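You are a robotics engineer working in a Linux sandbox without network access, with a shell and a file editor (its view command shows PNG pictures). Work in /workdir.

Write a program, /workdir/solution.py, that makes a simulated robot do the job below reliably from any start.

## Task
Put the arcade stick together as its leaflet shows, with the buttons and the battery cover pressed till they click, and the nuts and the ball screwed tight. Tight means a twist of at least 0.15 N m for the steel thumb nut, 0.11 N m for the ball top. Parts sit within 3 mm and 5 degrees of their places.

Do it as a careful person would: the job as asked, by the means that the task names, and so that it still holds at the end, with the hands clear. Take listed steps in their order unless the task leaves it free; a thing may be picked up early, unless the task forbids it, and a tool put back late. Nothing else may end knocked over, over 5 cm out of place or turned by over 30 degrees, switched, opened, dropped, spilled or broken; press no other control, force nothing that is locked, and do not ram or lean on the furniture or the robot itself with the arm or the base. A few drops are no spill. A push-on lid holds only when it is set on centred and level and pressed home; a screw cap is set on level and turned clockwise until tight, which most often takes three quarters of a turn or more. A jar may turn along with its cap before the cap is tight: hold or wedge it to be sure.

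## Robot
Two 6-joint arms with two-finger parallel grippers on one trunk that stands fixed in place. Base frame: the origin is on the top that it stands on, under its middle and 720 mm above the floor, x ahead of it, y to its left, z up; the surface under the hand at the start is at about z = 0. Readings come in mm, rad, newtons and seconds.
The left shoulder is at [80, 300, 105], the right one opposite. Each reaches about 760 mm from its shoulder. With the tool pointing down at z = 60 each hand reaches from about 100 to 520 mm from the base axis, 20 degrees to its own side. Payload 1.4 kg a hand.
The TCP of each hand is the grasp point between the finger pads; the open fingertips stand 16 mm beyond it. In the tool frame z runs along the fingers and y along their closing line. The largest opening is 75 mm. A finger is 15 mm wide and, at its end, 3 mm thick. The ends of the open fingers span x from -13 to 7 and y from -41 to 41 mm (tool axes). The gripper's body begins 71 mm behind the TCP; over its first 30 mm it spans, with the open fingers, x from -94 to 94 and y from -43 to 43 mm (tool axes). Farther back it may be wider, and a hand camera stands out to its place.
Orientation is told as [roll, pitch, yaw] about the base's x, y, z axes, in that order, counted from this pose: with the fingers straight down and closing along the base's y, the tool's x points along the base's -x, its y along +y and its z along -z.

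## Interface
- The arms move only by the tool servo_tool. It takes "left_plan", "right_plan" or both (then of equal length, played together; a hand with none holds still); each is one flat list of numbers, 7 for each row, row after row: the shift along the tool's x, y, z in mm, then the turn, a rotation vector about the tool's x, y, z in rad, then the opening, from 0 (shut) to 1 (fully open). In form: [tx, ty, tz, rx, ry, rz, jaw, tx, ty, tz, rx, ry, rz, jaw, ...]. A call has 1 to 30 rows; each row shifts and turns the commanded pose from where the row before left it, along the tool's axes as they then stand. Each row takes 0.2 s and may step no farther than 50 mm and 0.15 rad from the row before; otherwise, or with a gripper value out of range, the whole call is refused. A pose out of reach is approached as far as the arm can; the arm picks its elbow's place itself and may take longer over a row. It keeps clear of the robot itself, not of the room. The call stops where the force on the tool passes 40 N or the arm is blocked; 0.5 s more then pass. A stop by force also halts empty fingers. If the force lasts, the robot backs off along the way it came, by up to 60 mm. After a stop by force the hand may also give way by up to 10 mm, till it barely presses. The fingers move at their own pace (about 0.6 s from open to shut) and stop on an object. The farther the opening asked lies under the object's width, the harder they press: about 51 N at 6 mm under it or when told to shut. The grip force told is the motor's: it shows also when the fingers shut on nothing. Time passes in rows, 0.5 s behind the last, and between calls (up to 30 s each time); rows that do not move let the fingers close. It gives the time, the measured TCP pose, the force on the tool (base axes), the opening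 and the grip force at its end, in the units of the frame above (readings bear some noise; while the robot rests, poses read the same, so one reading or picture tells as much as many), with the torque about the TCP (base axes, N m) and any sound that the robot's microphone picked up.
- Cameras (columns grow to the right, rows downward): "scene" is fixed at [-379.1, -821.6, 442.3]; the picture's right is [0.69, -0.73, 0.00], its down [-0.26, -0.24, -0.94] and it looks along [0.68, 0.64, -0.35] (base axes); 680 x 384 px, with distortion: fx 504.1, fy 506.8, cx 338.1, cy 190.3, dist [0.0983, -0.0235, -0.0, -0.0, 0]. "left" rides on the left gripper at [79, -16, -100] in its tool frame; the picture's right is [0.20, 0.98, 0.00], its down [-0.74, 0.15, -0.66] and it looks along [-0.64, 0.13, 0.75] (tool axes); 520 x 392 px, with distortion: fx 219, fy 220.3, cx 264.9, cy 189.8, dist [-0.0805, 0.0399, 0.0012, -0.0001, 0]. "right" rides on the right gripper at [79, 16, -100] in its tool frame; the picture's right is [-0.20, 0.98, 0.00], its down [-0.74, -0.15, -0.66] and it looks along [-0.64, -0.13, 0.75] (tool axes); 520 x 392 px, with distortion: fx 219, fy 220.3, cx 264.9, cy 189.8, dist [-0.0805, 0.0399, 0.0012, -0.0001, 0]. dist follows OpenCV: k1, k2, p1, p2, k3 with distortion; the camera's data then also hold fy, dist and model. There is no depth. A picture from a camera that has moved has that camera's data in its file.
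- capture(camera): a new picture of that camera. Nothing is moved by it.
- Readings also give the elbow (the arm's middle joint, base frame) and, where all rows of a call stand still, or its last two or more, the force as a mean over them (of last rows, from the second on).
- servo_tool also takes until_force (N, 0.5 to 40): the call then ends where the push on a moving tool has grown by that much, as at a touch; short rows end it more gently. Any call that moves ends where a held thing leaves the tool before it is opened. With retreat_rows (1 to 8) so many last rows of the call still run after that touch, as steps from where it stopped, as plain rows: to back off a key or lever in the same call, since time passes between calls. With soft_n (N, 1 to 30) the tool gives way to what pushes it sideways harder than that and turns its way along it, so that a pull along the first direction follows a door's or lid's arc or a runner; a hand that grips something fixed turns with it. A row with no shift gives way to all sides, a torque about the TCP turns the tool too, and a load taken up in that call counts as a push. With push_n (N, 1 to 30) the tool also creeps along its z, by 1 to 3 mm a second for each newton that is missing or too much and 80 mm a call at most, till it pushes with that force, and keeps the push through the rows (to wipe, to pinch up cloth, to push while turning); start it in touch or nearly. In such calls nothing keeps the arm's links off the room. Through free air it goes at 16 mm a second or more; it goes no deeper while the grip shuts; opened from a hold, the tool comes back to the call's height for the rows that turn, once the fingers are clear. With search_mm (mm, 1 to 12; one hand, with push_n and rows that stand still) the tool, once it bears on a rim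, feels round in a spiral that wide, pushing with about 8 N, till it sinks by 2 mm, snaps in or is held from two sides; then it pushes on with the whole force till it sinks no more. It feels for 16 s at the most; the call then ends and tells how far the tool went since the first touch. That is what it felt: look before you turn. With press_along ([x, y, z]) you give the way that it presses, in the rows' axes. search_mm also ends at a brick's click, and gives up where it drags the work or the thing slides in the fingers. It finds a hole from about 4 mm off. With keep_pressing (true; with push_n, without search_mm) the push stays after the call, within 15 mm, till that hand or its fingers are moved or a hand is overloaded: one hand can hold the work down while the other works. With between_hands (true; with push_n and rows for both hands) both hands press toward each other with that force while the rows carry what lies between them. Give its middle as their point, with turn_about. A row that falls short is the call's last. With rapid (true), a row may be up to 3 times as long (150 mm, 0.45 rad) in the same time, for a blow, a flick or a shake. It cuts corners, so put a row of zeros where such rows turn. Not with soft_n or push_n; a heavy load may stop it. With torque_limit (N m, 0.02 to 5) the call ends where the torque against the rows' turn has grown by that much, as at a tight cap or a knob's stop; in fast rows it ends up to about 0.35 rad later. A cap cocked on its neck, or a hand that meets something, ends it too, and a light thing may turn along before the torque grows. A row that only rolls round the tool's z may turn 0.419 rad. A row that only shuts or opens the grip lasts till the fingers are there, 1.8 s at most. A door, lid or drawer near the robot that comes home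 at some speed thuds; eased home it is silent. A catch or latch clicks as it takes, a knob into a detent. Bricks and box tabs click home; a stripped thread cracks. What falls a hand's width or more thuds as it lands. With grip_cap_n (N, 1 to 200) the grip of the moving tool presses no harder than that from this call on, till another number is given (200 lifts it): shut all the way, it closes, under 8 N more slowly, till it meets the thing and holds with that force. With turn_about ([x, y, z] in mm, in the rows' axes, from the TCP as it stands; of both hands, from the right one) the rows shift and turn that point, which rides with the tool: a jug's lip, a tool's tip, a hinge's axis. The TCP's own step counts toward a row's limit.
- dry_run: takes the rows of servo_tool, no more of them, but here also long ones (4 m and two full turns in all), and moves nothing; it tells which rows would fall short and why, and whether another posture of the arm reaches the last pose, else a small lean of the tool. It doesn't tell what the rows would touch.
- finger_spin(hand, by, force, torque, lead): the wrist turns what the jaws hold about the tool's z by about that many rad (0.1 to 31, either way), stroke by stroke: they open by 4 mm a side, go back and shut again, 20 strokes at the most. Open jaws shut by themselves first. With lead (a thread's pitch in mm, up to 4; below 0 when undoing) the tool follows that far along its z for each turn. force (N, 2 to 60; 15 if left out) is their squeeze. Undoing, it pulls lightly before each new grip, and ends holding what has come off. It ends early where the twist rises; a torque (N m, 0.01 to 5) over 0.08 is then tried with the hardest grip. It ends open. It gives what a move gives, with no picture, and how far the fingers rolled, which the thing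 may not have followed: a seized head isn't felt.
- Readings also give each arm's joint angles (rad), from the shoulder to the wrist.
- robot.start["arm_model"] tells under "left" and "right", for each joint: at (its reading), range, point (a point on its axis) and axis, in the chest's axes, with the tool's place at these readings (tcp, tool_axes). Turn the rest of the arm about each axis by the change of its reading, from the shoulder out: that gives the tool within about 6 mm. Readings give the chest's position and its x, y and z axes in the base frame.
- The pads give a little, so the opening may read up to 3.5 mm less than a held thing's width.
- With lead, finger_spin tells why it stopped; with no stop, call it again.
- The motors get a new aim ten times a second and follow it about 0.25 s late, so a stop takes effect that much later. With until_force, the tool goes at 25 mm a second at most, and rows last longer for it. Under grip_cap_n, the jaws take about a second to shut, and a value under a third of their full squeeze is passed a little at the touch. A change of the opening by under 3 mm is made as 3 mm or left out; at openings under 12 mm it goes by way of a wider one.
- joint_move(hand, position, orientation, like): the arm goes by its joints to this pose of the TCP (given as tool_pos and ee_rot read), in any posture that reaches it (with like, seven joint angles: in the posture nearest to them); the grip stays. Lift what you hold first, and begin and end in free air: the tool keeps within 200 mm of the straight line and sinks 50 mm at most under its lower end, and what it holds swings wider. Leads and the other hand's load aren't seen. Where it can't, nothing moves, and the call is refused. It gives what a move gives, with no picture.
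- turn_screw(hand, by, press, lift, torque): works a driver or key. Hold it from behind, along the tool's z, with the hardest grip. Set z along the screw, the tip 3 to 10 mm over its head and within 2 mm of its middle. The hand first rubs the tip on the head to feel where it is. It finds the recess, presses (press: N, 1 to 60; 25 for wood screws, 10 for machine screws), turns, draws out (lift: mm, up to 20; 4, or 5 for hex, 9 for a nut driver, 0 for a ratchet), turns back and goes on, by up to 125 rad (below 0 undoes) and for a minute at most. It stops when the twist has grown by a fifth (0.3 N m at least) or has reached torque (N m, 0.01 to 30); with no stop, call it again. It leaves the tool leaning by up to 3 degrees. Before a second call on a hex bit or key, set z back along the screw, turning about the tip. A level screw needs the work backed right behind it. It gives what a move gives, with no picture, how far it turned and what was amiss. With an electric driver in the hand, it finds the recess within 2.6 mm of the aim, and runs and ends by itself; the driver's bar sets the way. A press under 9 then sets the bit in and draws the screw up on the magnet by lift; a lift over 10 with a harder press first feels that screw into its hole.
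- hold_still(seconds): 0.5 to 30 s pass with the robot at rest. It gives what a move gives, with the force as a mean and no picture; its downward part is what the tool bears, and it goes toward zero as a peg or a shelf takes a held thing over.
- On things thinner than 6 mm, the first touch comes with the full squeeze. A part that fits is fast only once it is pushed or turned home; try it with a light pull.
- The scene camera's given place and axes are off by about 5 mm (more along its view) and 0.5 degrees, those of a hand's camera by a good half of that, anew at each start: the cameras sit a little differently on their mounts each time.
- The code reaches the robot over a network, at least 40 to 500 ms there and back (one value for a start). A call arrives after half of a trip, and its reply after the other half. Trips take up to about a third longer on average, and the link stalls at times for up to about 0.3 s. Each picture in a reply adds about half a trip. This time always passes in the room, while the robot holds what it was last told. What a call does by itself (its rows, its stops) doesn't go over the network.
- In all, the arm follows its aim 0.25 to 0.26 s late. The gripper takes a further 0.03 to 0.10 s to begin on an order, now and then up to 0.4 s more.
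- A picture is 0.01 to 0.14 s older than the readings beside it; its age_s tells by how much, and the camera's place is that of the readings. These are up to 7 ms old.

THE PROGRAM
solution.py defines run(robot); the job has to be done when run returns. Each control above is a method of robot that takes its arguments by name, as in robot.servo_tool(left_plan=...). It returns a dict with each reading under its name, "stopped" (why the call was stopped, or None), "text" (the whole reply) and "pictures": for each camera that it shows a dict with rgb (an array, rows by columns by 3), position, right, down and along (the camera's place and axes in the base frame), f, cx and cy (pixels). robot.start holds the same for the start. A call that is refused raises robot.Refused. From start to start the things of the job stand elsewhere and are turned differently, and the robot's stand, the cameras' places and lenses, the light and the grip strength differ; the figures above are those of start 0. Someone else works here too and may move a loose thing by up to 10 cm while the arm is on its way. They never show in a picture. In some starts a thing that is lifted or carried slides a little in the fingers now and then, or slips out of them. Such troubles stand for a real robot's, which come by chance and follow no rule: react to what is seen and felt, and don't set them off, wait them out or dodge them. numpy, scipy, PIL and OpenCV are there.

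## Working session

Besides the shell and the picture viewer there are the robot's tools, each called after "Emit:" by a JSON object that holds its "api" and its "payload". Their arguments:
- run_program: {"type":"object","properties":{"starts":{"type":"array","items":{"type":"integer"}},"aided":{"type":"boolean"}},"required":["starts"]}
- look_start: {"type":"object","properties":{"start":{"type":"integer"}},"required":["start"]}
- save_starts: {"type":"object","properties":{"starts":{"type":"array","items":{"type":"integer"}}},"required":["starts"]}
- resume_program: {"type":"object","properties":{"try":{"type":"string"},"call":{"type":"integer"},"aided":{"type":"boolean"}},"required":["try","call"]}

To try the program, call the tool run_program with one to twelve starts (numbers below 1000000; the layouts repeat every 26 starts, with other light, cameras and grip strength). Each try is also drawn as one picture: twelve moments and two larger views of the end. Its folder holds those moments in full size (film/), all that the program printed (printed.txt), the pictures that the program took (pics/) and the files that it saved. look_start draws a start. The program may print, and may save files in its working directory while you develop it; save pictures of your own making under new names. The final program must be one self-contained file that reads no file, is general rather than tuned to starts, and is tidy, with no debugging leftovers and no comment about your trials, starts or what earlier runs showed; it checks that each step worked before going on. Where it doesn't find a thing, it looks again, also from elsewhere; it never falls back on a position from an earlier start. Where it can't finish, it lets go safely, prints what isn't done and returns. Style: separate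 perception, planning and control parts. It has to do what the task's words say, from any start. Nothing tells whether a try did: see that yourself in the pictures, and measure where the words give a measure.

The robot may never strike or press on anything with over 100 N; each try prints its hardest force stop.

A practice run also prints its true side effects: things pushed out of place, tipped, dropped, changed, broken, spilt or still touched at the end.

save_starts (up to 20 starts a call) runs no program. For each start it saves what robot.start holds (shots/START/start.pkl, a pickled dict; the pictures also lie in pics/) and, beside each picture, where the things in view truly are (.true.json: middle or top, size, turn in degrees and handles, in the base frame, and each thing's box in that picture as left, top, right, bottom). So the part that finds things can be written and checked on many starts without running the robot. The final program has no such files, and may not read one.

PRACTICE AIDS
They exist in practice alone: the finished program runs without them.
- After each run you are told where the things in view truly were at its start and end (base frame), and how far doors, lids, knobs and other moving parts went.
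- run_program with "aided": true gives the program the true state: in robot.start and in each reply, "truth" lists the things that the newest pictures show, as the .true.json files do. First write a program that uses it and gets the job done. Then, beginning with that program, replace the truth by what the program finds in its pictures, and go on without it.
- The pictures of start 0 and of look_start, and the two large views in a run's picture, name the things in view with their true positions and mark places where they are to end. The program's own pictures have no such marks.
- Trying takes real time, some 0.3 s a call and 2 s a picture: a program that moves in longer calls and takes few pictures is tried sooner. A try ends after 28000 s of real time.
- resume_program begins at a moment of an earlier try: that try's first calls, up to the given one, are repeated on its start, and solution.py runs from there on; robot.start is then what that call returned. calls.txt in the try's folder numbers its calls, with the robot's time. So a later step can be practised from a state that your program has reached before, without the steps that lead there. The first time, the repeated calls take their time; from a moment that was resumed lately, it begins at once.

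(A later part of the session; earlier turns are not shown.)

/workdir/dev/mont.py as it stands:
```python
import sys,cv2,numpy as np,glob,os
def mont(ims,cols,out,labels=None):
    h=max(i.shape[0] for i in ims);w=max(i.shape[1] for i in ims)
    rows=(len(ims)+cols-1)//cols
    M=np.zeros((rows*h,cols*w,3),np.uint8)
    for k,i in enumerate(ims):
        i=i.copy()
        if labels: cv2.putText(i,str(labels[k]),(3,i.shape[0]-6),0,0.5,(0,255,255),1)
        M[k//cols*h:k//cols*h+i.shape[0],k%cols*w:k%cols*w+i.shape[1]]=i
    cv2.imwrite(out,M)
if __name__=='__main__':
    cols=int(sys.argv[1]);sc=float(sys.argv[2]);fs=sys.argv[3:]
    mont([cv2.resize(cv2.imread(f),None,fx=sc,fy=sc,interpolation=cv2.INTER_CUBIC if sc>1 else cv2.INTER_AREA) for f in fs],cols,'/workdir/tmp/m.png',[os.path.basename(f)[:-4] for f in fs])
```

```bash
cd /workdir; cat src/30_outline.py src/32_calibration.py src/50_arm.py
```

```text
# ====================================================================== perception

@dataclass
class Fit:
    pose: np.ndarray            # of the thing, in the camera's frame
    information: np.ndarray     # what the edges alone say about a step of that pose
    measured: np.ndarray        # the step to where the edges alone would put it
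    seen: int                   # outline points in view
    support: float              # the share of them that lie on an edge


class Picture:
    """One picture with its lens, and the fitting of known outlines to its edges."""
    CAP = 9.0

    def __init__(self, data):
        self.rgb = np.asarray(data["rgb"])
        self.size = np.array(self.rgb.shape[1::-1])
        self.focal = np.array([data["f"], data.get("fy", data["f"])], float)
        self.middle = np.array([data["cx"], data["cy"]], float)
        self.dist = np.array(data.get("dist", np.zeros(5)), float)
        self.image = self.rgb.astype(np.float32)
        red, green, blue = np.moveaxis(self.image, -1, 0)
        self.channels = np.dstack([(red + green + blue) / 3, red - green, (red + green) / 2 - blue])
        smooth = cv2.GaussianBlur(self.channels, (0, 0), 0.8)
        self.slopes = [cv2.Sobel(smooth, cv2.CV_32F, dx, 1 - dx) / 8 for dx in (1, 0)]

    def pixels(self, points):
        """Where points of the camera's frame show."""
        depth = np.maximum(points[..., 2], 1.0)
        x, y = points[..., 0] / depth, points[..., 1] / depth
        k1, k2, p1, p2, k3 = self.dist
        r2 = np.minimum(x * x + y * y, 4.0)
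        gain = 1 + r2 * (k1 + r2 * (k2 + r2 * k3))
        bent = np.stack([x * gain + 2 * p1 * x * y + p2 * (r2 + 2 * x * x),
                         y * gain + p1 * (r2 + 2 * y * y) + 2 * p2 * x * y], -1)
        return bent * self.focal + self.middle

    def rays(self, pixels):
        plain = (np.asarray(pixels, float).reshape(-1, 1, 2) - self.middle) / self.focal
        stop = (cv2.TERM_CRITERIA_COUNT, 20, 0)
        flat = cv2.undistortPointsIter(plain, np.eye(3), self.dist, None, None, stop).reshape(-1, 2)
        return np.c_[flat, np.ones(len(flat))]

    def shows(self, pixels, border=4):
        return ((pixels >= border) & (pixels <= self.size - 1 - border)).all(-1)

    @staticmethod
    def sample(image, pixels, how=cv2.INTER_LINEAR):
        pixels = np.ascontiguousarray(pixels, np.float32)
        return cv2.remap(image, pixels, None, how, borderMode=cv2.BORDER_REPLICATE)

    def _rim(self, piece, pose):
        """Points round the piece's outline, about 2.5 pixels apart, and the way it runs."""
        seen = carry(pose, piece.points)
        depth = np.maximum(seen[:, 2], 5.0)
        flat = seen[:, :2] / depth[:, None]
        order = cv2.convexHull((flat * 1000).astype(np.float32), returnPoints=False).ravel()
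        order = np.r_[order, order[0]]
        corners, depth = piece.points[order], depth[order]
        run = np.r_[0, np.cumsum(np.linalg.norm(np.diff(flat[order], axis=0), axis=1))] * self.focal[0]
        marks = np.linspace(0, run[-1], int(np.clip(run[-1] / 2.5, 12, 260)), endpoint=False) + 1e-3
        i = np.minimum(np.searchsorted(run, marks) - 1, len(run) - 2)
        part = (marks - run[i]) / np.maximum(run[i + 1] - run[i], 1e-9)
        part = part * depth[i] / (part * depth[i] + (1 - part) * depth[i + 1])
        along = corners[i + 1] - corners[i]
        return corners[i] + part[:, None] * along, along / (np.linalg.norm(along, axis=1)[:, None] + 1e-9)

    def outline(self, pieces, pose, blockers=(), keep=None):
        """The visible outline points in the thing's frame, their pixels and outward normals.

        Blockers are (piece, its pose in the camera's frame, margin)."""
        eye = inverse(pose)[:3, 3]
        points, ways = [], []
        for piece in pieces:
            if piece.outlined:
                rim, way = self._rim(piece, pose)
                free = np.ones(len(rim), bool) if keep is None else keep(rim)
                for other in pieces:
                    if other is not piece:
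                        free &= ~other.hides(eye, rim, -0.15)
                points.append(rim[free])
                ways.append(way[free])
        points, ways = np.vstack(points), np.vstack(ways)
        seen = carry(pose, points)
        free = self.shows(self.pixels(seen)) & (seen[:, 2] > 15) & ~self.hidden(seen, blockers)
        points, ways, seen = points[free], ways[free], seen[free]
        pixels = self.pixels(seen)
        tangent = self.pixels(carry(pose, points + 0.05 * ways)) - pixels
        tangent /= np.linalg.norm(tangent, axis=1)[:, None] + 1e-12
        return points, pixels, tangent[:, ::-1] * [1, -1]

    @staticmethod
    def hidden(points, blockers):
        hidden = np.zeros(len(points), bool)
        for piece, pose, margin in blockers:
            back = inverse(pose)
            hidden |= piece.hides(back[:3, 3], carry(back, points), margin)
        return hidden

    def edge_strength(self, pixels, normals):
        """Capped contrast across an outline; pixels may hold several trial outlines."""
        by_x, by_y = (self.sample(slope, pixels) for slope in self.slopes)
        across = np.linalg.norm(by_x * normals[..., :1] + by_y * normals[..., 1:], axis=-1)
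        along = np.linalg.norm(by_y * normals[..., :1] - by_x * normals[..., 1:], axis=-1)
        return np.clip(across - 0.5 * along, 0, self.CAP).mean(-1) / self.CAP

    def _best_slide(self, pixels, normals, reach):
        """The shift in the picture that lays an outline best on edges."""
        steps = np.arange(-np.ceil(reach), np.ceil(reach) + 1)
        slides = np.stack(np.meshgrid(steps, steps), -1).reshape(-1, 2)
        few = slice(None, None, max(1, len(pixels) // 120))
        score = self.edge_strength(pixels[few] + slides[:, None], normals[few])
        return slides[np.argmax(score * (1 - 0.15 * (slides ** 2).sum(1) / reach ** 2))]

    def _edge_offsets(self, pixels, normals, reach):
        """How far the nearest clear edge lies along each normal, and its contrast."""
        steps = np.arange(-reach - 2, reach + 2.01, 0.25)
        line = pixels[:, None] + steps[:, None] * normals[:, None]
        aside = normals[:, None, ::-1] * [1, -1]
        profile = sum(self.sample(self.channels, line + k * aside, cv2.INTER_CUBIC) for k in (-1, 0, 1)) / 3
        slope = 4 * np.linalg.norm(gaussian_filter1d(profile, 2.2, axis=1, order=1), axis=2)
        peak = (slope[:, 1:-1] >= slope[:, :-2]) & (slope[:, 1:-1] > slope[:, 2:]) & (np.abs(steps[1:-1]) <= reach)
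        merit = peak * np.sqrt(slope[:, 1:-1]) * np.exp(-0.5 * (steps[1:-1] / reach) ** 2)
        row, best = np.arange(len(pixels)), merit.argmax(1) + 1
        before, top, after = (slope[row, best + k] for k in (-1, 0, 1))
        offset = steps[best] + 0.125 * (before - after) / np.minimum(before - 2 * top + after, -1e-6)
        return np.clip(offset, -reach, reach), top * peak.any(1)

    def fit(self, pieces, pose, covariance, blockers=(), reach=3.0, keep=None):
        """Moves a thing's pose, as far as its covariance allows, till its outline lies on edges."""
        prior, guess = np.linalg.inv(covariance), pose
        stages = ([None] if reach > 3 else []) + [3.0, 2.0, 1.5, 1.5]
        for window in stages:
            points, pixels, normals = self.outline(pieces, pose, blockers, keep)
            if len(points) < 10:
                return Fit(guess, np.zeros((6, 6)), np.zeros(6), len(points), 0.0)
            if window is None:
                offsets, trust = normals @ self._best_slide(pixels, normals, reach), np.ones(len(points))
            else:
                offsets, contrast = self._edge_offsets(pixels, normals, window)
                trust = np.clip((contrast - 2.0) / 8.0, 0, 1)
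            rates = jacobian(lambda s: (self.pixels(carry(pose @ nudge(s), points)) * normals).sum(1), np.zeros(6))
            strayed, step = step_of(inverse(guess) @ pose), np.zeros(6)
            noise = 0.6 * max(1.0, np.sqrt(len(points) / 60))
            for width in (2.0, 1.0, 0.5, 0.5) if window else (50.0,):
                weight = trust / (1 + ((offsets - rates @ step) / (width * (window or 2.0) / 2)) ** 2) / noise ** 2
                information, pull = rates.T @ (weight[:, None] * rates), rates.T @ (weight * offsets)
                step = np.linalg.solve(information + prior, pull - prior @ strayed)
            pose = pose @ nudge(step)
        measured = np.linalg.solve(information + 1e-4 * prior, pull - information @ step)
        on_edge = (np.abs(offsets - rates @ step) < 0.8) & (trust > 0.1)
        return Fit(pose, information, measured, len(points), on_edge.mean())


@dataclass
class Stance:
    """The arm as it reads: joint angles, which way each was last driven, and the opening."""
    joints: np.ndarray
    drive: np.ndarray
    width: float


class Calibration:
    """Learns, from views of the case, where the hand and its camera truly are.

    The unknowns are the joints' zero offsets, their sag and play, the camera's seat on the
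    hand, the height and lean of the stand, and each place where the case has stood."""
    OFFSET, SAG, PLAY, SEAT, STAND = slice(0, 6), slice(6, 9), slice(9, 15), slice(15, 21), slice(21, 24)
    MEAN = np.r_[np.zeros(6), np.array([0.5, 0.15, 0.95, -0.15, -0.03, 0, -0.03, -0.1, -0.05]) * DEG, np.zeros(9)]
    DEVIATION = np.r_[np.array([0.6, 0.6, 0.6, 3, 3, 3, 0.3, 0.2, 0.3, 0.04, 0.02, 0.02, 0.03, 0.04, 0.03]) * DEG,
                      np.full(3, 3.0), np.full(3, 0.35 * DEG), 4.0, 0.7 * DEG, 0.7 * DEG]
    TOOL_NOISE = spread(0.3, 0.1)

    def __init__(self, nominal_seat):
        self.nominal_seat = nominal_seat
        self.values, self.mean, self.deviation = self.MEAN.copy(), self.MEAN.copy(), self.DEVIATION.copy()
        self.covariance = np.diag(self.deviation ** 2)
        self.views, self.finger_views = [], []

    @property
    def knows_case(self):
        return len(self.values) > len(self.MEAN)

    def _pick(self, values):
        return self.values if values is None else values

    def _stand(self, values):
        height, roll, pitch = values[self.STAND]
        return shift(*ARM_FOOT) @ shift(z=height) @ turn(0, roll) @ turn(1, pitch) @ shift(*-ARM_FOOT)

    def _joint_errors(self, joints, values):
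        *links, tool = arm_frames(joints)
        load = (tool @ shift(-30, 0, -130))[..., :2, 3]
        outward = np.stack([np.cos(joints[..., 0]), np.sin(joints[..., 0])], -1)
        errors = np.zeros_like(joints) + values[self.OFFSET]
        for i, link in enumerate(links[:3]):
            errors[..., i + 1] += values[self.SAG][i] * ((load - link[..., :2, 3]) * outward).sum(-1) / 300
        return errors

    def tool(self, joints, drive=0.0, values=None):
        """The true pose of the tool for joint readings."""
        values = self._pick(values)
        return self._stand(values) @ tool_at(joints + self._joint_errors(joints, values) + drive * values[self.PLAY])

    def joints(self, tool):
        """The joint readings that put the tool truly at a pose."""
        true = joints_for(inverse(self._stand(self.values)) @ tool)
        return true - self._joint_errors(true - self.values[self.OFFSET], self.values)

    def seat(self, values=None):
        """The camera's pose in the tool's frame."""
        return nudge(self._pick(values)[self.SEAT]) @ self.nominal_seat

    def camera(self, stance, values=None):
        return self.tool(stance.joints, stance.drive, values) @ self.seat(values)

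    def case(self, values=None, first=-3):
        x, y, yaw = self._pick(values)[first:][:3]
        return upright(x, y, CASE_TOP, yaw)

    def case_in_view(self, stance):
        """The case's pose in the camera's frame, and the covariance of a step of it."""
        def seen(values):
            return inverse(self.camera(stance, values)) @ self.case(values)
        pose = seen(self.values)
        rates = jacobian(lambda values: step_of(inverse(pose) @ seen(values)), self.values)
        return pose, rates @ self.covariance @ rates.T + self._noise(pose)

    def _noise(self, case_seen):
        to_case = adjoint(inverse(self.seat() @ case_seen))
        return to_case @ self.TOOL_NOISE @ to_case.T

    def add_case_place(self, pose):
        """The case is seen for the first time, or has been moved."""
        place = [pose[0, 3], pose[1, 3], yaw_of(pose)]
        self.values, self.mean = np.r_[self.values, place], np.r_[self.mean, place]
        self.deviation = np.r_[self.deviation, 40.0, 40.0, 0.3]
        self.solve()

    @staticmethod
    def _whitener(information, noise):
        weights, axes = np.linalg.eigh(np.linalg.solve(np.eye(6) + information @ noise, information))
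        return np.sqrt(np.maximum(weights, 0))[:, None] * axes.T

    def add_view(self, stance, fit):
        pose = fit.pose @ nudge(fit.measured)
        self.views.append((stance.joints, stance.drive, inverse(pose),
                           self._whitener(fit.information, self._noise(pose)), len(self.values) - 3))
        self.solve()

    def add_finger_view(self, fit):
        pose = fit.pose @ nudge(fit.measured)
        self.finger_views.append((inverse(pose), self._whitener(fit.information, spread(0.15, 0.1))))
        self.solve()

    def _misfits(self, values):
        misfits = [whiten @ step_of(back @ inverse(self.seat(values))) for back, whiten in self.finger_views]
        if self.views:
            joints, drives, backs, whiteners, firsts = (np.array(column) for column in zip(*self.views))
            cases = {first: self.case(values, first) for first in set(firsts)}
            seen = inverse(self.tool(joints, drives, values) @ self.seat(values)) @ [cases[i] for i in firsts]
            misfits += list((whiteners @ step_of(backs @ seen)[..., None])[..., 0])
        return np.reshape(misfits, (-1, 6))

    def solve(self):
        for _ in range(3):
            misfits = self._misfits(self.values)
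            weight = np.repeat(1 / (1 + (misfits ** 2).sum(1) / 30), 6)
            rates = jacobian(self._misfits, self.values).reshape(-1, len(self.values))
            self.covariance = np.linalg.inv(rates.T @ (weight[:, None] * rates) + np.diag(self.deviation ** -2.0))
            step = self.covariance @ (rates.T @ (weight * misfits.ravel())
                                      + (self.values - self.mean) / self.deviation ** 2)
            self.values = self.values - step
            if np.abs(step / self.deviation).max() < 0.05:
                break


def pose_of(position, rotation):
    pose = shift(*position)
    pose[:3, :3] = rotation.as_matrix()
    return pose


def read_tool(reply):
    return pose_of(reply["right_tool_pos"], Rotation.from_euler("xyz", reply["right_ee_rot"])) @ FINGERS_DOWN


def read_camera(data):
    return pose_of(data["position"], Rotation.from_matrix(np.array([data["right"], data["down"], data["along"]]).T))


def read_joints(reply):
    """The joint angles, sharpened by the reading of the tool's pose."""
    joints = np.delete(np.array(reply["right_joint angles"], float), 2)
    back, scale = inverse(read_tool(reply)), np.r_[np.full(3, 0.1), np.full(3, 5e-4)]

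    def misfit(q):
        return np.r_[step_of(back @ tool_at(q)) / scale, (q - joints) / 5e-4]
    return joints - np.linalg.lstsq(jacobian(misfit, joints), misfit(joints), rcond=None)[0]



# ========================================================================= control

class Arm:
    """Moves the right arm by its joints, and makes up for their friction and softness."""
    DEAD_BAND = np.array([5, 10, 10, 9, 8, 6]) * 1e-3
    STIFFNESS = np.array([80, 80, 80, 10, 10, 10]) * 1e3
    FULL_OPENING = 75.0

    def __init__(self, robot, calibration):
        self.robot, self.calibration = robot, calibration
        self._take(robot.start)
        self.aim, self.opening = self.joints.copy(), self.width
        self.bias, self.dead_band = np.zeros(6), self.DEAD_BAND.copy()

    def _take(self, reply):
        self.reply = reply
        self.joints, self.width = read_joints(reply), reply["right_width"]
        self.force = np.array(reply["right_contact_force"], float)

    @property
    def stance(self):
        return Stance(self.joints, np.clip((self.aim - self.bias - self.joints) / self.dead_band, -1, 1), self.width)

    @property
    def tool(self):
        return self.calibration.tool(self.joints, self.stance.drive)

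    def send(self, aims, opening=None, **options):
        """Plays one row for each aim; tells why it was stopped, if it was."""
        self.opening = self.opening if opening is None else float(np.clip(opening, 0, self.FULL_OPENING))
        for first in range(0, len(aims), 30):
            part = np.array(aims[first:first + 30])
            poses = tool_at(np.vstack([self.aim, part]))
            rows = np.c_[step_of(inverse(poses[:-1]) @ poses[1:]), np.full(len(part), self.opening / self.FULL_OPENING)]
            self._take(self.robot.servo_tool(right_plan=rows.round(6).ravel().tolist(), **options))
            self.aim = part[-1]
            if self.reply["stopped"]:
                self.aim, self.bias = self.joints.copy(), np.zeros(6)
                return self.reply["stopped"]
        return None

    @staticmethod
    def _between(start, end, pace):
        """Rows along a straight line of the joints, no more than the pace apart."""
        poses = tool_at(np.linspace(start, end, 9))
        steps = step_of(inverse(poses[:-1]) @ poses[1:])
        size = 8 * max(np.linalg.norm(steps[:, :3], axis=1).max() / pace,
                       np.linalg.norm(steps[:, 3:], axis=1).max() / 0.14)
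        return list(np.linspace(start, end, int(size) + 2)[1:])

    def _wind_up(self, joints, push):
        """How far the aim must lie beyond the joints for the tool to push down with a force."""
        return -push * jacobian(lambda q: tool_at(q)[2, 3], joints) / self.STIFFNESS

    def move(self, waypoints, opening=None, pace=40.0, push=0.0, touching=False, **options):
        """Goes through joint readings, and at the last of them pushes down with a force."""
        wanted, aims = self.joints, [self.aim]
        for goal in waypoints:
            start, way = wanted, np.clip((goal - wanted) / 0.003, -1, 1)
            for wanted in self._between(start, goal, pace):
                aims += self._between(aims[-1], wanted + self.bias + way * self.dead_band, 45.0)
        if push:
            aims += self._between(aims[-1], aims[-1] + self._wind_up(wanted, push), 8.0)
        before = self.joints
        stopped = self.send(aims[1:], opening, **options)
        if not (stopped or touching or push):
            lag, moved = self.aim - self.joints, (self.joints - before) * way > 0.003
            surprise = moved * (lag - way * self.dead_band - self.bias)
            self.dead_band = np.clip(self.dead_band + 0.08 * surprise * way, 0.002, 0.04)
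            self.bias = np.clip(self.bias + 0.45 * surprise, lag - 1.2 * self.dead_band, lag + 1.2 * self.dead_band)
        return stopped

    def grip(self, opening, **options):
        return self.send([self.aim], opening, **options)
```

```bash
cd /workdir; cat dev/lib.py dev/hx.py; cat solution.py
```

```text
import glob,pickle,json,sys,os
for _f in sorted(glob.glob('/workdir/src/*.py')):
    exec(compile(open(_f).read(),_f,'exec'),globals())
from mont import mont
np.set_printoptions(precision=2,suppress=True,linewidth=200)
def overlay(pic,items,box=None,scale=4,gamma=.7):
    """items: list of (pixels,colour)"""
    allp=np.vstack([i[0] for i in items]) if items else None
    if box is None:
        c=(allp.min(0)+allp.max(0))/2;h=max(np.ptp(allp,axis=0).max()/2+8,10);box=(c[0]-h,c[1]-h,c[0]+h,c[1]+h);scale=scale*75/(2*h)
    W=int((box[2]-box[0])*scale);H=int((box[3]-box[1])*scale)
    M=np.array([[scale,0,-box[0]*scale],[0,scale,-box[1]*scale]],float)
    im=cv2.warpAffine((255*(pic.rgb[:,:,::-1]/255.)**gamma).astype(np.uint8),M,(W,H),flags=cv2.INTER_CUBIC)
    for p,col in items:
        for u in p@M[:,:2].T+M[:,2]: cv2.circle(im,(int(u[0]*16),int(u[1]*16)),16,col,-1,cv2.LINE_AA,4)
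    return im
def truth_of(st):
    T={}
    for c in ('scene','left','right'):
        for t in json.load(open(f'/workdir/shots/{st%26}/pics/000_{c}.true.json'))['things']: T[(t['name'],tuple(t['centre']))]=t
    return list(T.values())
"""experiment harness"""
from lib import *
from ba0 import rings
MARKS=sum(CASE_MARKS.values(),[])
def hand(x,y,z,yaw=0,tilt=0): return upright(x,y,z,yaw*DEG)@turn(1,-tilt*DEG)@FINGERS_DOWN
def radial(x,y): return np.arctan2(y+300,x-60)/DEG
class H:
    def __init__(s,robot,state=None):
        s.robot=robot;r=robot.start;s.log=[];s.n=0
        if state:
            d=pickle.load(open(state,'rb'));s.cal=Calibration(None);s.cal.__dict__=d['cal'];s.arm=Arm(robot,s.cal)
            s.arm.dead_band=d['db'];s.arm.aim,s.arm.bias,s.arm.opening,s.M,s.truth=d['aim'],d['bias'],d['opening'],d['M'],d['truth'];s.extra=d.get('extra')
        else:
            s.cal=Calibration(inverse(read_tool(r))@read_camera(r['pictures']['right']));s.arm=Arm(robot,s.cal);s.truth=r.get('truth')
    def checkpoint(s,name,extra=None):
        pickle.dump(dict(db=s.arm.dead_band,cal=s.cal.__dict__,aim=s.arm.aim,bias=s.arm.bias,opening=s.arm.opening,M=s.M,truth=s.truth,extra=extra),open(name+'.pkl','wb'));print('checkpoint',name,'clock',s.arm.reply['clock'])
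    def go(s,*T,**k):
        q=[s.cal.joints(t) for t in T]
        for a,t in zip(q,T):
            if joint_room(a)<0: raise Exception(f'unreachable {t[:3,3]} {a}')
        st=s.arm.move(q,**k)
        if st: print('STOP',st)
        return st
    def line(s,T,step=10,**k):
        A=s.arm.tool;d=step_of(inverse(A)@T);n=int(max(np.linalg.norm(d[:3])/step,np.linalg.norm(d[3:])/.1))+1
        return s.go(*[A@nudge(d*(i+1)/n) for i in range(n)],**k)
    def block(s,m=3): return [(p,inverse(s.cal.seat())@T,m) for p,T in hand_pieces(s.arm.width)]
    def snap(s,tag=''):
        c=s.robot.capture(camera='right');d=c['pictures']['right'];s.pic=Picture(d);s.truth_now=c.get('truth')
        s.log.append(dict(tag=tag,data=d,stance=s.arm.stance.__dict__,cam=s.cal.camera(s.arm.stance),seat=s.cal.seat(),truth=c.get('truth'),case=s.cal.case() if s.cal.knows_case else None));return s.pic
    def save(s): pickle.dump(s.log,open('log2.pkl','wb'))
    def see_case(s,marks=MARKS,extra=()):
        pic,cal,st=s.pic,s.cal,s.arm.stance
        if len(cal.views)<3:
            r=rings(pic.rgb)
            if len(r)<4: return
            O=np.array([[*RINGS[n],0.] for n in r]);U=np.array(list(r.values()));cam=cal.camera(st)
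            ry=pic.rays(U)@cam[:3,:3].T;W=cam[:3,3]+ry*((46-cam[2,3])/ry[:,2])[:,None]
            a=O[:,0]+1j*O[:,1];b=W[:,0]+1j*W[:,1];yaw=np.angle(((b-b.mean())*np.conj(a-a.mean())).sum());c=b.mean()-a.mean()*np.exp(1j*yaw)
            if not cal.knows_case: cal.add_case_place(upright(c.real,c.imag,46,yaw))
            pose,cov=cal.case_in_view(st);p0=pose
            for it in range(5):
                f=lambda e:np.r_[(pic.pixels(carry(pose@nudge(e),O))-U).ravel(),np.linalg.cholesky(np.linalg.inv(cov)).T@step_of(inverse(p0)@pose@nudge(e))]
                pose=pose@nudge(-np.linalg.lstsq(jacobian(f,np.zeros(6)),f(np.zeros(6)),rcond=None)[0])
            reach=3
        else: pose,cov=cal.case_in_view(st);reach=8
        fit=pic.fit(marks,pose,cov,s.block()+[(p,pose,1) for p in CASE_STUDS]+list(extra),reach)
        if fit.support>.5 and fit.seen>60: cal.add_view(st,fit)
        return fit
    def see_fingers(s):
        w=s.arm.width
        keep=lambda q:(np.abs(q[:,2]+16.3)>.2)&(q[:,2]>-50)&(q[:,0]>-32)&((w>10)|(np.abs(q[:,1])>1.2+np.maximum(0,-q[:,2]-5)*.12)&(q[:,0]>0))
        a=adjoint(np.eye(4));fit=s.pic.fit(finger(-1,w)+finger(1,w),inverse(s.cal.seat()),s.cal.covariance[15:21,15:21]+spread(.3,.1),(),6,keep)
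        if fit.support>.5: s.cal.add_finger_view(fit)
        return fit
    def startup(s):
        p=s.arm.tool[:3,3]
        s.go(hand(p[0],p[1],p[2]+60,0,10),hand(280,-350,180,0,10))
        for k,(x,y,z,yaw,tilt,w) in enumerate([(230,-230,165,20,0,75),(270,-300,160,70,0,0),(260,-100,150,-40,0,75),(290,-190,125,0,0,0),(250,-200,130,0,25,75),(330,-200,120,100,0,40),(330,-200,120,-80,0,75),(260,-180,110,20,15,0)]):
            s.go(hand(x,y,z,yaw,tilt),opening=w);s.snap('survey');f=s.see_case();g=s.see_fingers()
        c=[t for t in s.truth if 'case' in t['name']][0]
        s.M=s.cal.case()@inverse(upright(*c['centre'][:2],46,c['yaw']*DEG))
        v=s.cal.values;print('off',v[:6]/DEG,'seat',v[15:18],v[18:21]/DEG,'stand',v[21].round(2),v[22:24]/DEG,'case',v[-3:-1],(v[-1]/DEG).round(2),'views',len(s.cal.views),len(s.cal.finger_views))
    def true(s,name,k=0,truth=None):
        t=[t for t in (truth or s.truth) if name in t['name']][k];return s.M@upright(*t['centre'][:2],0,t['yaw']*DEG)
    def see(s,kind,pose,cov=None,reach=8,extra=()):
        cam=s.cal.camera(s.arm.stance)
        f=s.pic.fit(kind.pieces,inverse(cam)@pose,spread([3,3,.5],[.2,.2,2 if kind.period else .01]) if cov is None else cov,s.block(2)+list(extra),reach)
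        return cam@f.pose,f
    def tell(s,tag=''):
        r=s.arm.reply;T=s.arm.tool;print(tag,'tcp',T[:3,3],'F',s.arm.force,'M',np.array(r['right_wrist_torque']),'w',r['right_width'],r['right_grasp_force'],'t',r['clock'],s.notes())
    def notes(s): return [l for l in s.arm.reply['text'].split('\n') if not re.match(r'(left_|right_|chest|clock|truth)',l)]
import re
def notes(s): return [l for l in s.arm.reply['text'].split('\n') if l and not re.match(r'(left_|right_|chest|clock|truth|right joints allow|left joints allow)',l)]
H.notes=notes
def pick(h,kind,P,yaw=None,tilt=0,over=14,level=None,cap=None,rel=False,up=40):
    arm=h.arm;x,y=P[:2,3];z=(kind.grip_level if level is None else level)+P[2,3]
    def G(P,up):
        ya=radial(*P[:2,3]) if yaw is None else yaw+(yaw_of(P)/DEG if rel else 0)
        return shift(*P[:2,3],z+up)@hand(0,0,0,ya,tilt)@shift(z=-FINGER_TIP)
    top=kind.height-z+P[2,3]
    lift(h);h.go(hi(h,G(P,60)),hi(h,G(P,top+12),0),opening=min(75,kind.grip_width+over+10));h.snap('hover '+kind.name)
    Q,f=h.see(kind,P);print(kind.name,'seen',step_of(inverse(P)@Q)/[1,1,1,DEG,DEG,DEG],f.seen,'%.2f'%f.support)
    P=upright(Q[0,3],Q[1,3],P[2,3],yaw_of(Q))
    h.go(hi(h,G(P,max(top+2,8)),0),opening=min(75,kind.grip_width+over),pace=8);h.line(G(P,4),pace=8);h.go(G(P,0),pace=3);print('  err',step_of(inverse(G(P,0))@arm.tool)/[1,1,1,DEG,DEG,DEG])
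    arm.grip(0,**({'grip_cap_n':cap} if cap else {}));h.snap('shut')
    Q,f=h.see(kind,P,spread([2,2,.2],[.2,.2,2 if kind.period else .01]),4);held=inverse(arm.tool)@Q;print('  shut',arm.width,arm.reply['right_grasp_force'],held[:3,3],f.seen,'%.2f'%f.support)
    h.log[-1]['held']=(kind.name,held)
    h.go(hi(h,shift(z=up/2)@arm.tool,0),hi(h,shift(z=up)@arm.tool,0));h.snap("lifted");inhand(h,kind,held)
    return held
def insert(h,kind,held,slot,entry,yaw=None,off=(0,0),pushes=(5,12),steps=None):
    T=shift(*off,0)@target(held,slot,yaw);arm=h.arm
    lift(h,150);h.go(hi(h,T,150),shift(z=entry+18)@T)
    for z in (12,7): h.go(shift(z=entry+z)@T,pace=3)
    where(h,held,slot,'over');h.snap('over');inhand(h,kind,held)
    h.go(shift(z=entry+3)@T,pace=3);where(h,held,slot,'+3')
    for z in steps or np.linspace(entry-2,0,int(entry/5)+1):
        h.go(shift(z=z)@T,pace=3,touching=True);d=where(h,held,slot,'%.0f'%z)
        if d[2,3]-z>4.5: print('blocked');break
    for f in pushes:
        arm.move([arm.joints],push=f);d=where(h,held,slot,'push%d'%f)
        if 'snap' in arm.reply['text']: break
    h.snap('pressed')
    return T
def release(h,kind,up=35):
    h.arm.move([h.arm.joints],touching=True);h.arm.grip(kind.grip_width+10);h.line(shift(z=up)@h.arm.tool);truly(h,kind.name.split()[0] if 'button' in kind.name else kind.name)
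def inhand(h,kind,held,sd=(1.5,1,1),rot=(1,1,1)):
    a=adjoint(inverse(held));f=h.pic.fit(kind.pieces,inverse(h.cal.seat())@held,a@spread(np.array(sd),np.array(rot))@a.T,h.block(1),5)
    n=h.cal.seat()@f.pose;print('  inhand',n[:3,3],'d',step_of(n@inverse(held))[3:]/DEG,n[:3,3]-held[:3,3],f.seen,'%.2f'%f.support);h.log[-1]['held']=(kind.name,n);return n
def hi(h,T,z=140):
    for t in range(0,40,4):
        U=shift(T[0,3],T[1,3],max(z,T[2,3]))@turn(2,radial(*T[:2,3])*DEG)@turn(1,-t*DEG)@turn(2,-radial(*T[:2,3])*DEG)@shift(*-T[:3,3])@T
        if joint_room(h.cal.joints(U))>.03: return U
    raise Exception('hi')
def lift(h,z=140): h.go(hi(h,h.arm.tool,z))
def target(held,slot,yaw=None):
    """tool pose that puts held part at slot; yaw = hand yaw for round parts"""
    T=slot@inverse(held)
    if yaw is not None: T=slot@turn(2,yaw*DEG-yaw_of(T@FINGERS_DOWN))@inverse(held)
    return T
def where(h,held,slot,tag=''):
    d=inverse(slot)@h.arm.tool@held;print(tag,'part',d[:3,3],'tilt %.1f yaw %.1f'%(tilt_of(d)/DEG,yaw_of(d)/DEG),'F',h.arm.force,'w',h.arm.width,h.notes());return d
def truly(h,name):
    h.snap('truth');c=[t for t in h.truth_now if 'case' in t['name']]
    for t in h.truth_now:
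        if name in t['name']: print('  TRUE',t['name'],carry(inverse(h.cal.case())@h.M,t['centre'])[:2],t['foot_top_z'],'tilt',t['tilt'],'yaw',t['yaw'],'case',c and c[0]['centre'])
def stroke(h,axis,z,a,b,width,cap,push=0,step=.13,**k):
    arm=h.arm
    G=lambda ya,dz=0:hand(axis[0],axis[1],z+FINGER_TIP+dz,ya)
    now=yaw_of(arm.tool@FINGERS_DOWN)/DEG
    n=int(abs(a-now)*DEG/.13)+1
    arm.grip(width+8)
    h.go(*[G(y,1) for y in np.linspace(now,a,n+1)[1:]]);e0=step_of(inverse(G(a,1))@arm.tool)[:3]
    h.go(G(a),pace=3);e=step_of(inverse(G(a))@arm.tool)[:3]
    arm.grip(0,grip_cap_n=cap);w=arm.width,arm.reply['right_grasp_force']
    n=int(abs(a-b)*DEG/step)+1
    st=h.go(*[G(y,-push) for y in np.linspace(a,b,n+1)[1:]],touching=True,**k)
    r=arm.reply;h.snap('stroke');return f"e0 {e0} e {e} w {w} F {arm.force} Mz {r['right_wrist_torque'][2]} lag {1e3*(arm.aim-arm.bias-arm.joints)[5]:.0f} yaw {yaw_of(arm.tool@FINGERS_DOWN)/DEG:.0f} t {r['clock']} {h.notes()}"
def near(h,name,p):
    T=[t for t in h.truth_now if name in t['name']];T.sort(key=lambda t:np.linalg.norm(carry(h.M,t['centre'])[:2]-p[:2]))
    return T and (T[0]['foot_top_z'][0],T[0]['yaw'],T[0]['tilt'])
import sys
sys.path.insert(0,'/workdir/dev')
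from hx import *
def run(robot):
    h=H(robot,'/workdir/runs/018_start3/c2.pkl');arm=h.arm;held=h.extra
    np.set_printoptions(precision=1)
    try:
        C=h.cal.case();slot=C@shift(*STUDS[1],6);p=slot[:3,3]
        for f in (4,8): arm.move([arm.joints],push=f)
        arm.move([arm.joints],touching=True);z=59.;cap=8;tight=0
        for k in range(20):
            s=stroke(h,p,z+2.5,120,-70,23,cap);n=near(h,'nut',p);print(k,n,s);z=max(52,z-.53)
            if k>=13: cap=(12,18,25,35,50,200,200)[k-13]
    finally: h.save()
```

```bash
cd /workdir; cat dev/ba0.py dev/shp.py; ls start0/pics; ls pics tmp | head -50
```

```text
import sys;sys.path.insert(0,'/workdir/dev')
from cam0 import *
from kin import *
from mont import mont
from scipy.ndimage import map_coordinates,gaussian_filter1d
from scipy.optimize import least_squares
np.set_printoptions(precision=2,suppress=True,linewidth=200)
RING={'red':(4,3),'yellow':(52,11),'green':(100,9),'blue':(0,-51),'orange':(48,-43),'purple':(96,-45)}
HUE={'red':0,'orange':22,'yellow':50,'green':120,'blue':210,'purple':285}
def rings(rgb):
    hsv=cv2.cvtColor(cv2.GaussianBlur(rgb,(0,0),.7).astype(np.float32)/255,cv2.COLOR_RGB2HSV)
    f=rgb.astype(np.float32);ch=cv2.GaussianBlur(f,(0,0),.7);ch=ch.max(2)-ch.min(2)
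    out={}
    for n,h in HUE.items():
        dh=np.abs((hsv[...,0]-h+180)%360-180)
        m=((dh<{'red':13,'orange':13,'yellow':15,'green':40,'blue':20,'purple':30}[n])&(ch>24)&(hsv[...,1]>.3)).astype(np.uint8)
        cs,hi=cv2.findContours(m,cv2.RETR_CCOMP,cv2.CHAIN_APPROX_NONE)
        best=None
        for c,hh in zip(cs,hi[0] if hi is not None else []):
            if hh[3]<0 or len(c)<25: continue
            a=cv2.contourArea(c);A=cv2.contourArea(cs[hh[3]]);e=cv2.fitEllipse(c)
            if not .3<a/A<.7 or abs(a/(np.pi*e[1][0]*e[1][1]/4)-1)>.06: continue
            if f[int(e[0][1]),int(e[0][0])].max()>70: continue
            if best is None or a>best[0]: best=(a,e[0])
        if best: out[n]=best[1]
    return out
def edges(cam,X,T,L=4):
    uv=cam.proj(X);t=cam.proj(X+T*.1)-uv;t/=np.linalg.norm(t,axis=1)[:,None];n=np.c_[t[:,1],-t[:,0]]
    s=np.arange(-L-2,L+2.01,.25)
    P=uv[:,None]+s[None,:,None]*n[:,None]
    img=cam.rgb.astype(np.float32)
    prof=0
    for k in (-1,0,1):
        Q=(P+k*t[:,None]).astype(np.float32);prof=prof+cv2.remap(img,Q[...,0],Q[...,1],cv2.INTER_CUBIC)/3
    g=np.linalg.norm(gaussian_filter1d(prof,2.5,axis=1,order=1),axis=2)*4
    g[:,:8]=0;g[:,-8:]=0
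    i=(g*np.exp(-.5*(s/L)**2)).argmax(1);r=np.arange(len(i))
    for _ in range(3):
        i=i+(g[r,i+1]>g[r,i])-(g[r,i-1]>g[r,i]).astype(int)
    a,b,c=g[r,i-1],g[r,i],g[r,i+1]
    off=s[i]+.25*.5*(a-c)/np.minimum(a-2*b+c,-1e-6)
    h,w=img.shape[:2]
    ok=(b>5)&(a>0)&(c>0)&(uv[:,0]>6)&(uv[:,0]<w-7)&(uv[:,1]>6)&(uv[:,1]<h-7)&(((X-cam.t)@cam.R)[:,2]>20)
    return uv+off[:,None]*n,n,ok
P0=np.array([*sum(RING.values(),()),21.5,15.2, 61,64,105,64,12.2, -14,60,27.5,15.5, -88,-8,22.5,22.5, 135,88],float)
def model(p):
    X=[];T=[];G=[]
    def circ(c,r,g,n=32):
        a=np.arange(n)*2*np.pi/n;X.append(np.c_[c[0]+r*np.cos(a),c[1]+r*np.sin(a),0*a]);T.append(np.c_[-np.sin(a),np.cos(a),0*a]);G.extend([g]*n)
    def rect(c,hx,hy,g,step):
        k=np.array([[-1,-1],[1,-1],[1,1],[-1,1],[-1,-1]])
        for i in range(4):
            n=step[i%2];t=(np.arange(n)+1.)/(n+1);q=(k[i]+t[:,None]*(k[i+1]-k[i]))*[hx,hy]+c
            X.append(np.c_[q,0*t]);T.append(np.tile([*(k[i+1]-k[i])/2,0],(n,1)));G.extend([g]*n)
    for i in range(6): circ(p[2*i:2*i+2],p[12],0);circ(p[2*i:2*i+2],p[13],1)
    circ(p[14:16],p[18],2,24);circ(p[16:18],p[18],2,24)
    rect(p[19:21],p[21],p[22],3,(14,8));rect(p[23:25],p[25],p[26],4,(12,12));rect((0,0),p[27],p[28],5,(40,28))
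    return np.vstack(X),np.vstack(T),np.array(G)
def moved(cam,d):
    c=Cam.__new__(Cam);c.__dict__=dict(cam.__dict__);c.R=cam.R@Rot.from_rotvec(d[:3]).as_matrix();c.t=cam.t+d[3:];return c
def gmask(uv,w):
    x,y=uv.T;hw=12+.85*w
    return ~((y>140)&(np.abs(x-266)<hw+(y-140)*1.1))&(y<270)
def fit(cam,X,T,w,Ls=(5,3,2)):
    for L in Ls:
        e,n,ok=edges(cam,X,T,L);ok&=gmask(e,w)
        f=lambda d:((moved(cam,d).proj(X[ok])-e[ok])*n[ok]).sum(1)
        s=least_squares(f,np.zeros(6),loss='cauchy',f_scale=L/6,x_scale=[.01]*3+[1]*3);cam=moved(cam,s.x)
    return cam,e,n,ok,s.fun
if __name__=='__main__':
    D=[]
    X,T,G=model(P0)
    for st in (0,7,8,13):
        L=pickle.load(open(f'/workdir/runs/007_start{st}/log.pkl','rb'))
        for k,l in enumerate(L):
            cam=Cam(l[2]);r=rings(cam.rgb)
            if len(r)<4: continue
            case=[t for t in json.load(open(f'/workdir/shots/{st}/pics/000_scene.true.json'))['things'] if 'case' in t['name']][0]
            Rc=rz(np.radians(case['yaw']));tc=np.array([*case['centre'][:2],46])
            cam.R=Rc.T@cam.R;cam.t=Rc.T@(cam.t-tc)
            O=np.array([[*RING[n],0] for n in r]);U=np.array(list(r.values()))
            s=least_squares(lambda d:np.r_[(moved(cam,d).proj(O)-U).ravel(),d[:3]*10,d[3:]*.03],np.zeros(6),x_scale=[.01]*3+[1]*3)
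            c2,e,n,ok,res=fit(moved(cam,s.x),X,T,l[1]['right_width'])
            D.append(dict(st=st,k=k,cam=c2,read=cam,r=l[1],Rc=Rc,tc=tc,n=ok.sum(),res=np.median(np.abs(res))))
        print(st,len(D),np.median([d['res'] for d in D]))
    p=P0.copy()
    for it in range(4):
        X,T,G=model(p);H=0;b=0
        J_model=np.stack([(model(p+np.eye(len(p))[i]*.01)[0]-X) for i in range(len(p))])
        for d in D:
            d['cam'],e,n,ok,res=fit(d['cam'],X,T,d['r']['right_width'],(2,));cam=d['cam'];d['res']=np.median(np.abs(res))
            if d['res']>.4: continue
            f=lambda c,Y:((c.proj(Y[ok])-e[ok])*n[ok]).sum(1)
            r0=f(cam,X);w=1/(1+(r0/.3)**2)
            Jc=np.stack([(f(moved(cam,np.eye(6)[i]*1e-4),X)-r0)/1e-4 for i in range(6)],1)
            Jm=np.stack([(f(cam,X+j)-r0)/.01 for j in J_model],1)
            A=np.linalg.solve(Jc.T@(w[:,None]*Jc),Jc.T@(w[:,None]*Jm));Jr=Jm-Jc@A
            H=H+Jr.T@(w[:,None]*Jr);b=b+Jr.T@(w*r0)
        pr=np.zeros(len(p))+1e-3;pr[27]=1e9
        p=p-np.linalg.solve(H+np.diag(pr),b);print(p,np.median([d['res'] for d in D]))
    pickle.dump((p,D),open('/workdir/tmp/ba0.pkl','wb'))
from cal1 import *
def getcal(s=7):
    f=f'/workdir/tmp/cal_{s}.pkl'
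    L=pickle.load(open(f'/workdir/runs/007_start{s}/log.pkl','rb'))
    if os.path.exists(f):
        cal=Calibration(None);cal.__dict__=pickle.load(open(f,'rb'))
    else:
        cal,_=calibrate(L);pickle.dump(cal.__dict__,open(f,'wb'))
    return cal
def views(cal,run,sel=None):
    L=pickle.load(open(f'/workdir/runs/{run}/log.pkl','rb'));V=[]
    for k,l in enumerate(L):
        if sel is not None and k not in sel: continue
        st=stance_of(l);pic=Picture(l[2]);V.append(dict(pic=pic,cam=cal.camera(st),block=handblock(cal,st),tag=f'{run[:3]}.{k}',st=st))
    return V
def shapefit(V,build,p0,sig,place,yawfree=False,nsig=(0.7,0.2),maxd=260,extra=lambda cam:[],reach=6,show=True,minsup=.55,keep=None,zsig=1.5):
    p=np.array(p0,float);place=np.array(place,float);n=len(p)
    def P(pl): return upright(pl[0],pl[1],pl[2],pl[3])
    U=[]
    for v in V:
        pose=inverse(v['cam'])@P(place)
        if pose[2,3]<30 or np.linalg.norm(pose[:3,3])>maxd: continue
        f=v['pic'].fit(build(p),pose,spread([3,3,.5],[.1,.1,2 if yawfree else .01]),v['block']+extra(v['cam']),reach,keep)
        if f.seen>25 and f.support>minsup: U.append(dict(v,d=np.zeros(6),pose=f.pose,sup=f.support))
    print('views',[(u['tag'],round(u['sup'],2)) for u in U])
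    for u in U: u['d']=step_of(inverse(P(place))@u['cam']@u['pose'])
    x=np.r_[p,place,np.concatenate([u['d'] for u in U])];x0=np.r_[p0,place,np.zeros(6*len(U))]
    S=np.r_[sig,5,5,zsig,.1 if yawfree else 1e-4,np.tile(np.r_[[nsig[0]]*3,[nsig[1]*DEG]*3],len(U))]
    from scipy.spatial import cKDTree
    for it,win in enumerate((3,2.5,2,1.5,1.5,1.5)):
        H=np.diag(S**-2.);g=-(x-x0)/S**2;rs=[]
        for k,u in enumerate(U):
            pic=u['pic'];idx=np.r_[np.arange(n+4),n+4+6*k+np.arange(6)]
            def pose_(y): return inverse(u['cam'])@P(y[n:n+4])@nudge(y[n+4:])
            y=x[idx];pcs=build(y[:n]);pose=pose_(y)
            pts,px,nr=pic.outline(pcs,pose,u['block']+extra(u['cam']),keep);u['px']=px
            if len(pts)<8: continue
            off,con=pic._edge_offsets(px,nr,win);u['ed']=px+off[:,None]*nr
            allp=np.vstack([q.points for q in pcs]);dd,j=cKDTree(allp).query(pts,2)
            # owner corner pair: find best segment
            own=[]
            for a in pts:
                v=allp-a;dist=np.linalg.norm(v,axis=1);i=dist.argmin()
                if dist[i]<.02: own.append((i,i,0));continue
                c=(v@v[i])/dist/dist[i];jj=(c+1e-7*dist).argmin();own.append((i,jj,dist[i]/(dist[i]+dist[jj])))
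            i,jj,t=map(np.array,zip(*own))
            def f(y):
                A=np.vstack([q.points for q in build(y[:n])]) if np.any(y[:n]!=x[:n]) else allp
                return (pic.pixels(carry(pose_(y),A[i]*(1-t[:,None])+A[jj]*t[:,None]))*nr).sum(1)
            J=jacobian(f,y,1e-4);w=np.clip((con-2)/8,0,1)/(1+(off/(win/3))**2)/.6**2
            H[np.ix_(idx,idx)]+=J.T@(w[:,None]*J);g[idx]+=J.T@(w*off);rs.append(off)
        x=x+np.linalg.solve(H,g)
    print('p',x[:n],'\nsd',np.sqrt(np.diag(np.linalg.inv(H)))[:n],'place',x[n:n+3],x[n+3]/DEG,'med',np.median(np.abs(np.concatenate(rs))).round(2))
    U.sort(key=lambda u:-np.ptp(u['px'],axis=0).max() if len(u['px']) else 0)
    return x[:n],[overlay(u['pic'],[(u['px'],(0,255,0))]) for u in U[:5] if len(u['px'])]
if __name__=='__main__':
    for t in truth_of(7): print(t['name'],t['centre'],t['size'],t.get('yaw'))
    cal=getcal();show(cal)
000_left.json
000_left.png
000_right.json
000_right.png
000_scene.json
000_scene.png
pics:

tmp:
a.png
ba0.pkl
ba0b.pkl
ba1.pkl
cal1.pkl
cal_0.pkl
cal_13.pkl
cal_7.pkl
cal_8.pkl
m.png
m2.png
scene_0.png
scene_12.png
scene_18.png
scene_24.png
scene_6.png
```

View /workdir/start0/pics/000_scene.png

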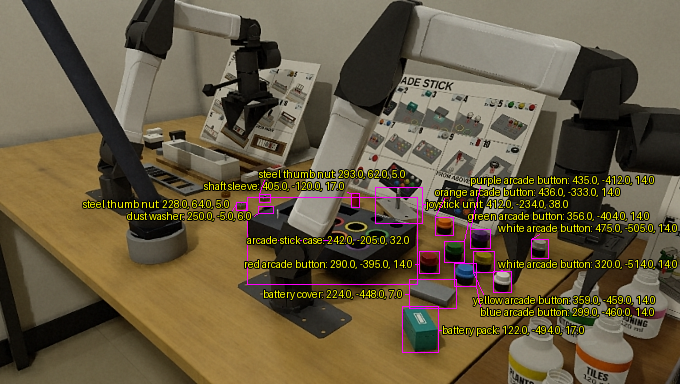

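```bash
cd /workdir; cat runs/020_start3/printed.txt | cut -c1-330; ls runs/020_start3; tail -5 runs/020_start3/calls.txt; cat dev/mont.py
```

```text
0 (59.0, 42.0, 0) e0 [0.3 0.6 3.7] e [0.4 0.4 0.9] w (22.4, 5.1) F [ 2.9  1.6 -0.1] Mz 0.07 lag 9 yaw -70 t 94.1 []
1 (58.0, -138.0, 0) e0 [ 1.1 -2.  -0. ] e [ 1.6  0.2 -0.1] w (21.8, 7.7) F [3.7 1.  0.9] Mz 0.04 lag 7 yaw -70 t 110.3 []
2 (58.0, 43.0, 0) e0 [2.  0.4 0.3] e [ 1.  -0.2 -0.4] w (22.1, 5.5) F [1.7 0.7 0.1] Mz 0.08 lag 14 yaw -70 t 125.9 []
3 (57.0, -137.0, 0) e0 [1.9 0.3 0.1] e [ 1.4  0.7 -1. ] w (21.8, 4.8) F [2.9 1.2 1.5] Mz 0.07 lag 16 yaw -70 t 141.3 []
4 (57.0, 43.0, 0) e0 [ 1.   1.1 -0. ] e [ 0.1  1.  -1.1] w (21.8, 5.1) F [2.8 1.3 2.2] Mz 0.04 lag 10 yaw -70 t 156.8 []
5 (57.0, -137.0, 0) e0 [2.3 1.  1.7] e [ 1.   1.2 -0.5] w (21.6, 7.3) F [2.  0.9 1.3] Mz 0.02 lag 9 yaw -70 t 173.0 []
6 (56.0, 43.0, 0) e0 [ 0.3 -0.8  1.2] e [0.6 1.8 0.4] w (21.8, 7.8) F [1.6 3.  0.7] Mz 0.04 lag 15 yaw -70 t 189.3 []
7 (56.0, -137.0, 0) e0 [ 0.1 -0.4  1.8] e [ 0.7 -0.4  0.6] w (21.8, 7.7) F [0.5 0.3 0.7] Mz 0.03 lag 18 yaw -70 t 205.5 []
8 (55.0, 43.0, 0) e0 [-0.5 -2.3  1.1] e [ 1.1 -0.5 -0.3] w (21.8, 7.6) F [0.4 0.7 0.4] Mz 0.1 lag 11 yaw -70 t 221.7 []
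9 (55.0, -137.0, 0) e0 [ 1.6 -1.1  0.2] e [ 0.6 -0.9  0.4] w (21.8, 7.4) F [1.8 1.2 1.3] Mz 0.07 lag 6 yaw -70 t 237.9 []
10 (55.0, 43.0, 0) e0 [-0.8 -1.6 -0.9] e [-0.   1.   0.6] w (21.8, 7.9) F [1.9 1.1 0.9] Mz 0.05 lag 13 yaw -70 t 253.9 []
11 (54.0, -137.0, 0) e0 [ 0.8 -0.2 -0. ] e [0.7 0.8 0.6] w (21.8, 8.2) F [2.1 2.2 0.6] Mz 0.08 lag 6 yaw -70 t 270.1 []
12 (54.0, 109.0, 0) e0 [-1.1  0.5 -0.5] e [-1.1  0.6  1.6] w (21.8, 7.5) F [1.3 0.8 0.6] Mz 0.06 lag 19 yaw -69 t 286.3 []
13 (54.0, 103.0, 0) e0 [ 0.8  0.2 -0.9] e [-0.1  0.4 -1.9] w (22.4, 5.9) F [2.7 1.2 2. ] Mz 0.09 lag 24 yaw -69 t 302.0 []
14 (54.0, 96.0, 0) e0 [1.7 0.5 0.9] e [0.6 0.4 0.2] w (21.3, 13.3) F [1.6 1.  1. ] Mz 0.08 lag 28 yaw -69 t 318.7 []
15 (54.0, 91.0, 0) e0 [ 1.8 -0.3  0.5] e [1.7 0.2 0.2] w (21.0, 17.2) F [-0.2 -0.1  1.6] Mz 0.17 lag 26 yaw -69 t 334.9 []
STOP stopped in row 15 (right hand): the held thing left the tool; the commanded pose is now the measured one
16 (54.0, 85.0, 0) e0 [-0.6 -0.2  0.6] e [-0.4  0.9  0.2] w (21.0, 21.1) F [ 1.4  0.8 -0.1] Mz 0.04 lag 0 yaw 23 t 348.5 ['stopped in row 15 (right hand): the held thing left the tool; the commanded pose is now the measured one']
STOP stopped in row 14 (right hand): the held thing left the tool; the commanded pose is now the measured one
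17 (54.0, 72.0, 0) e0 [2.4 1.6 1.3] e [ 1.3  1.1 -0.5] w (21.6, 33.4) F [-0.4  0.3  0. ] Mz 0.02 lag 0 yaw 19 t 359.8 ['stopped in row 14 (right hand): the held thing left the tool; the commanded pose is now the measured one']
STOP stopped in row 11 (right hand): the held thing left the tool; the commanded pose is now the measured one
18 (54.0, 72.0, 0) e0 [1.2 2.  0.1] e [0.7 1.2 0.3] w (21.8, 46.4) F [1.  2.5 0. ] Mz 0.05 lag 0 yaw 55 t 369.3 ['stopped in row 11 (right hand): the held thing left the tool; the commanded pose is now the measured one']
STOP stopped in row 12 (right hand): the held thing left the tool; the commanded pose is now the measured one
19 (54.0, 53.0, 0) e0 [ 0.4 -1.   2.1] e [0.2 1.  0.5] w (21.6, 59.2) F [-0.5  0.7 -1.4] Mz 0.03 lag 0 yaw 36 t 378.1 ['stopped in row 12 (right hand): the held thing left the tool; the commanded pose is now the measured one']
calls.txt
film
film.png
log2.pkl
pics
printed.txt
solution.py
184 373.3 s servo_tool
185 374.1 s servo_tool
186 375.1 s servo_tool
187 378.1 s servo_tool
188 378.2 s capture
import sys,cv2,numpy as np,glob,os
def mont(ims,cols,out,labels=None):
    h=max(i.shape[0] for i in ims);w=max(i.shape[1] for i in ims)
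    rows=(len(ims)+cols-1)//cols
    M=np.zeros((rows*h,cols*w,3),np.uint8)
    for k,i in enumerate(ims):
        i=i.copy()
        if labels: cv2.putText(i,str(labels[k]),(3,i.shape[0]-6),0,0.5,(0,255,255),1)
        M[k//cols*h:k//cols*h+i.shape[0],k%cols*w:k%cols*w+i.shape[1]]=i
    cv2.imwrite(out,M)
if __name__=='__main__':
    cols=int(sys.argv[1]);sc=float(sys.argv[2]);fs=sys.argv[3:]
    mont([cv2.resize(cv2.imread(f),None,fx=sc,fy=sc,interpolation=cv2.INTER_CUBIC if sc>1 else cv2.INTER_AREA) for f in fs],cols,'/workdir/tmp/m.png',[os.path.basename(f)[:-4] for f in fs])
```

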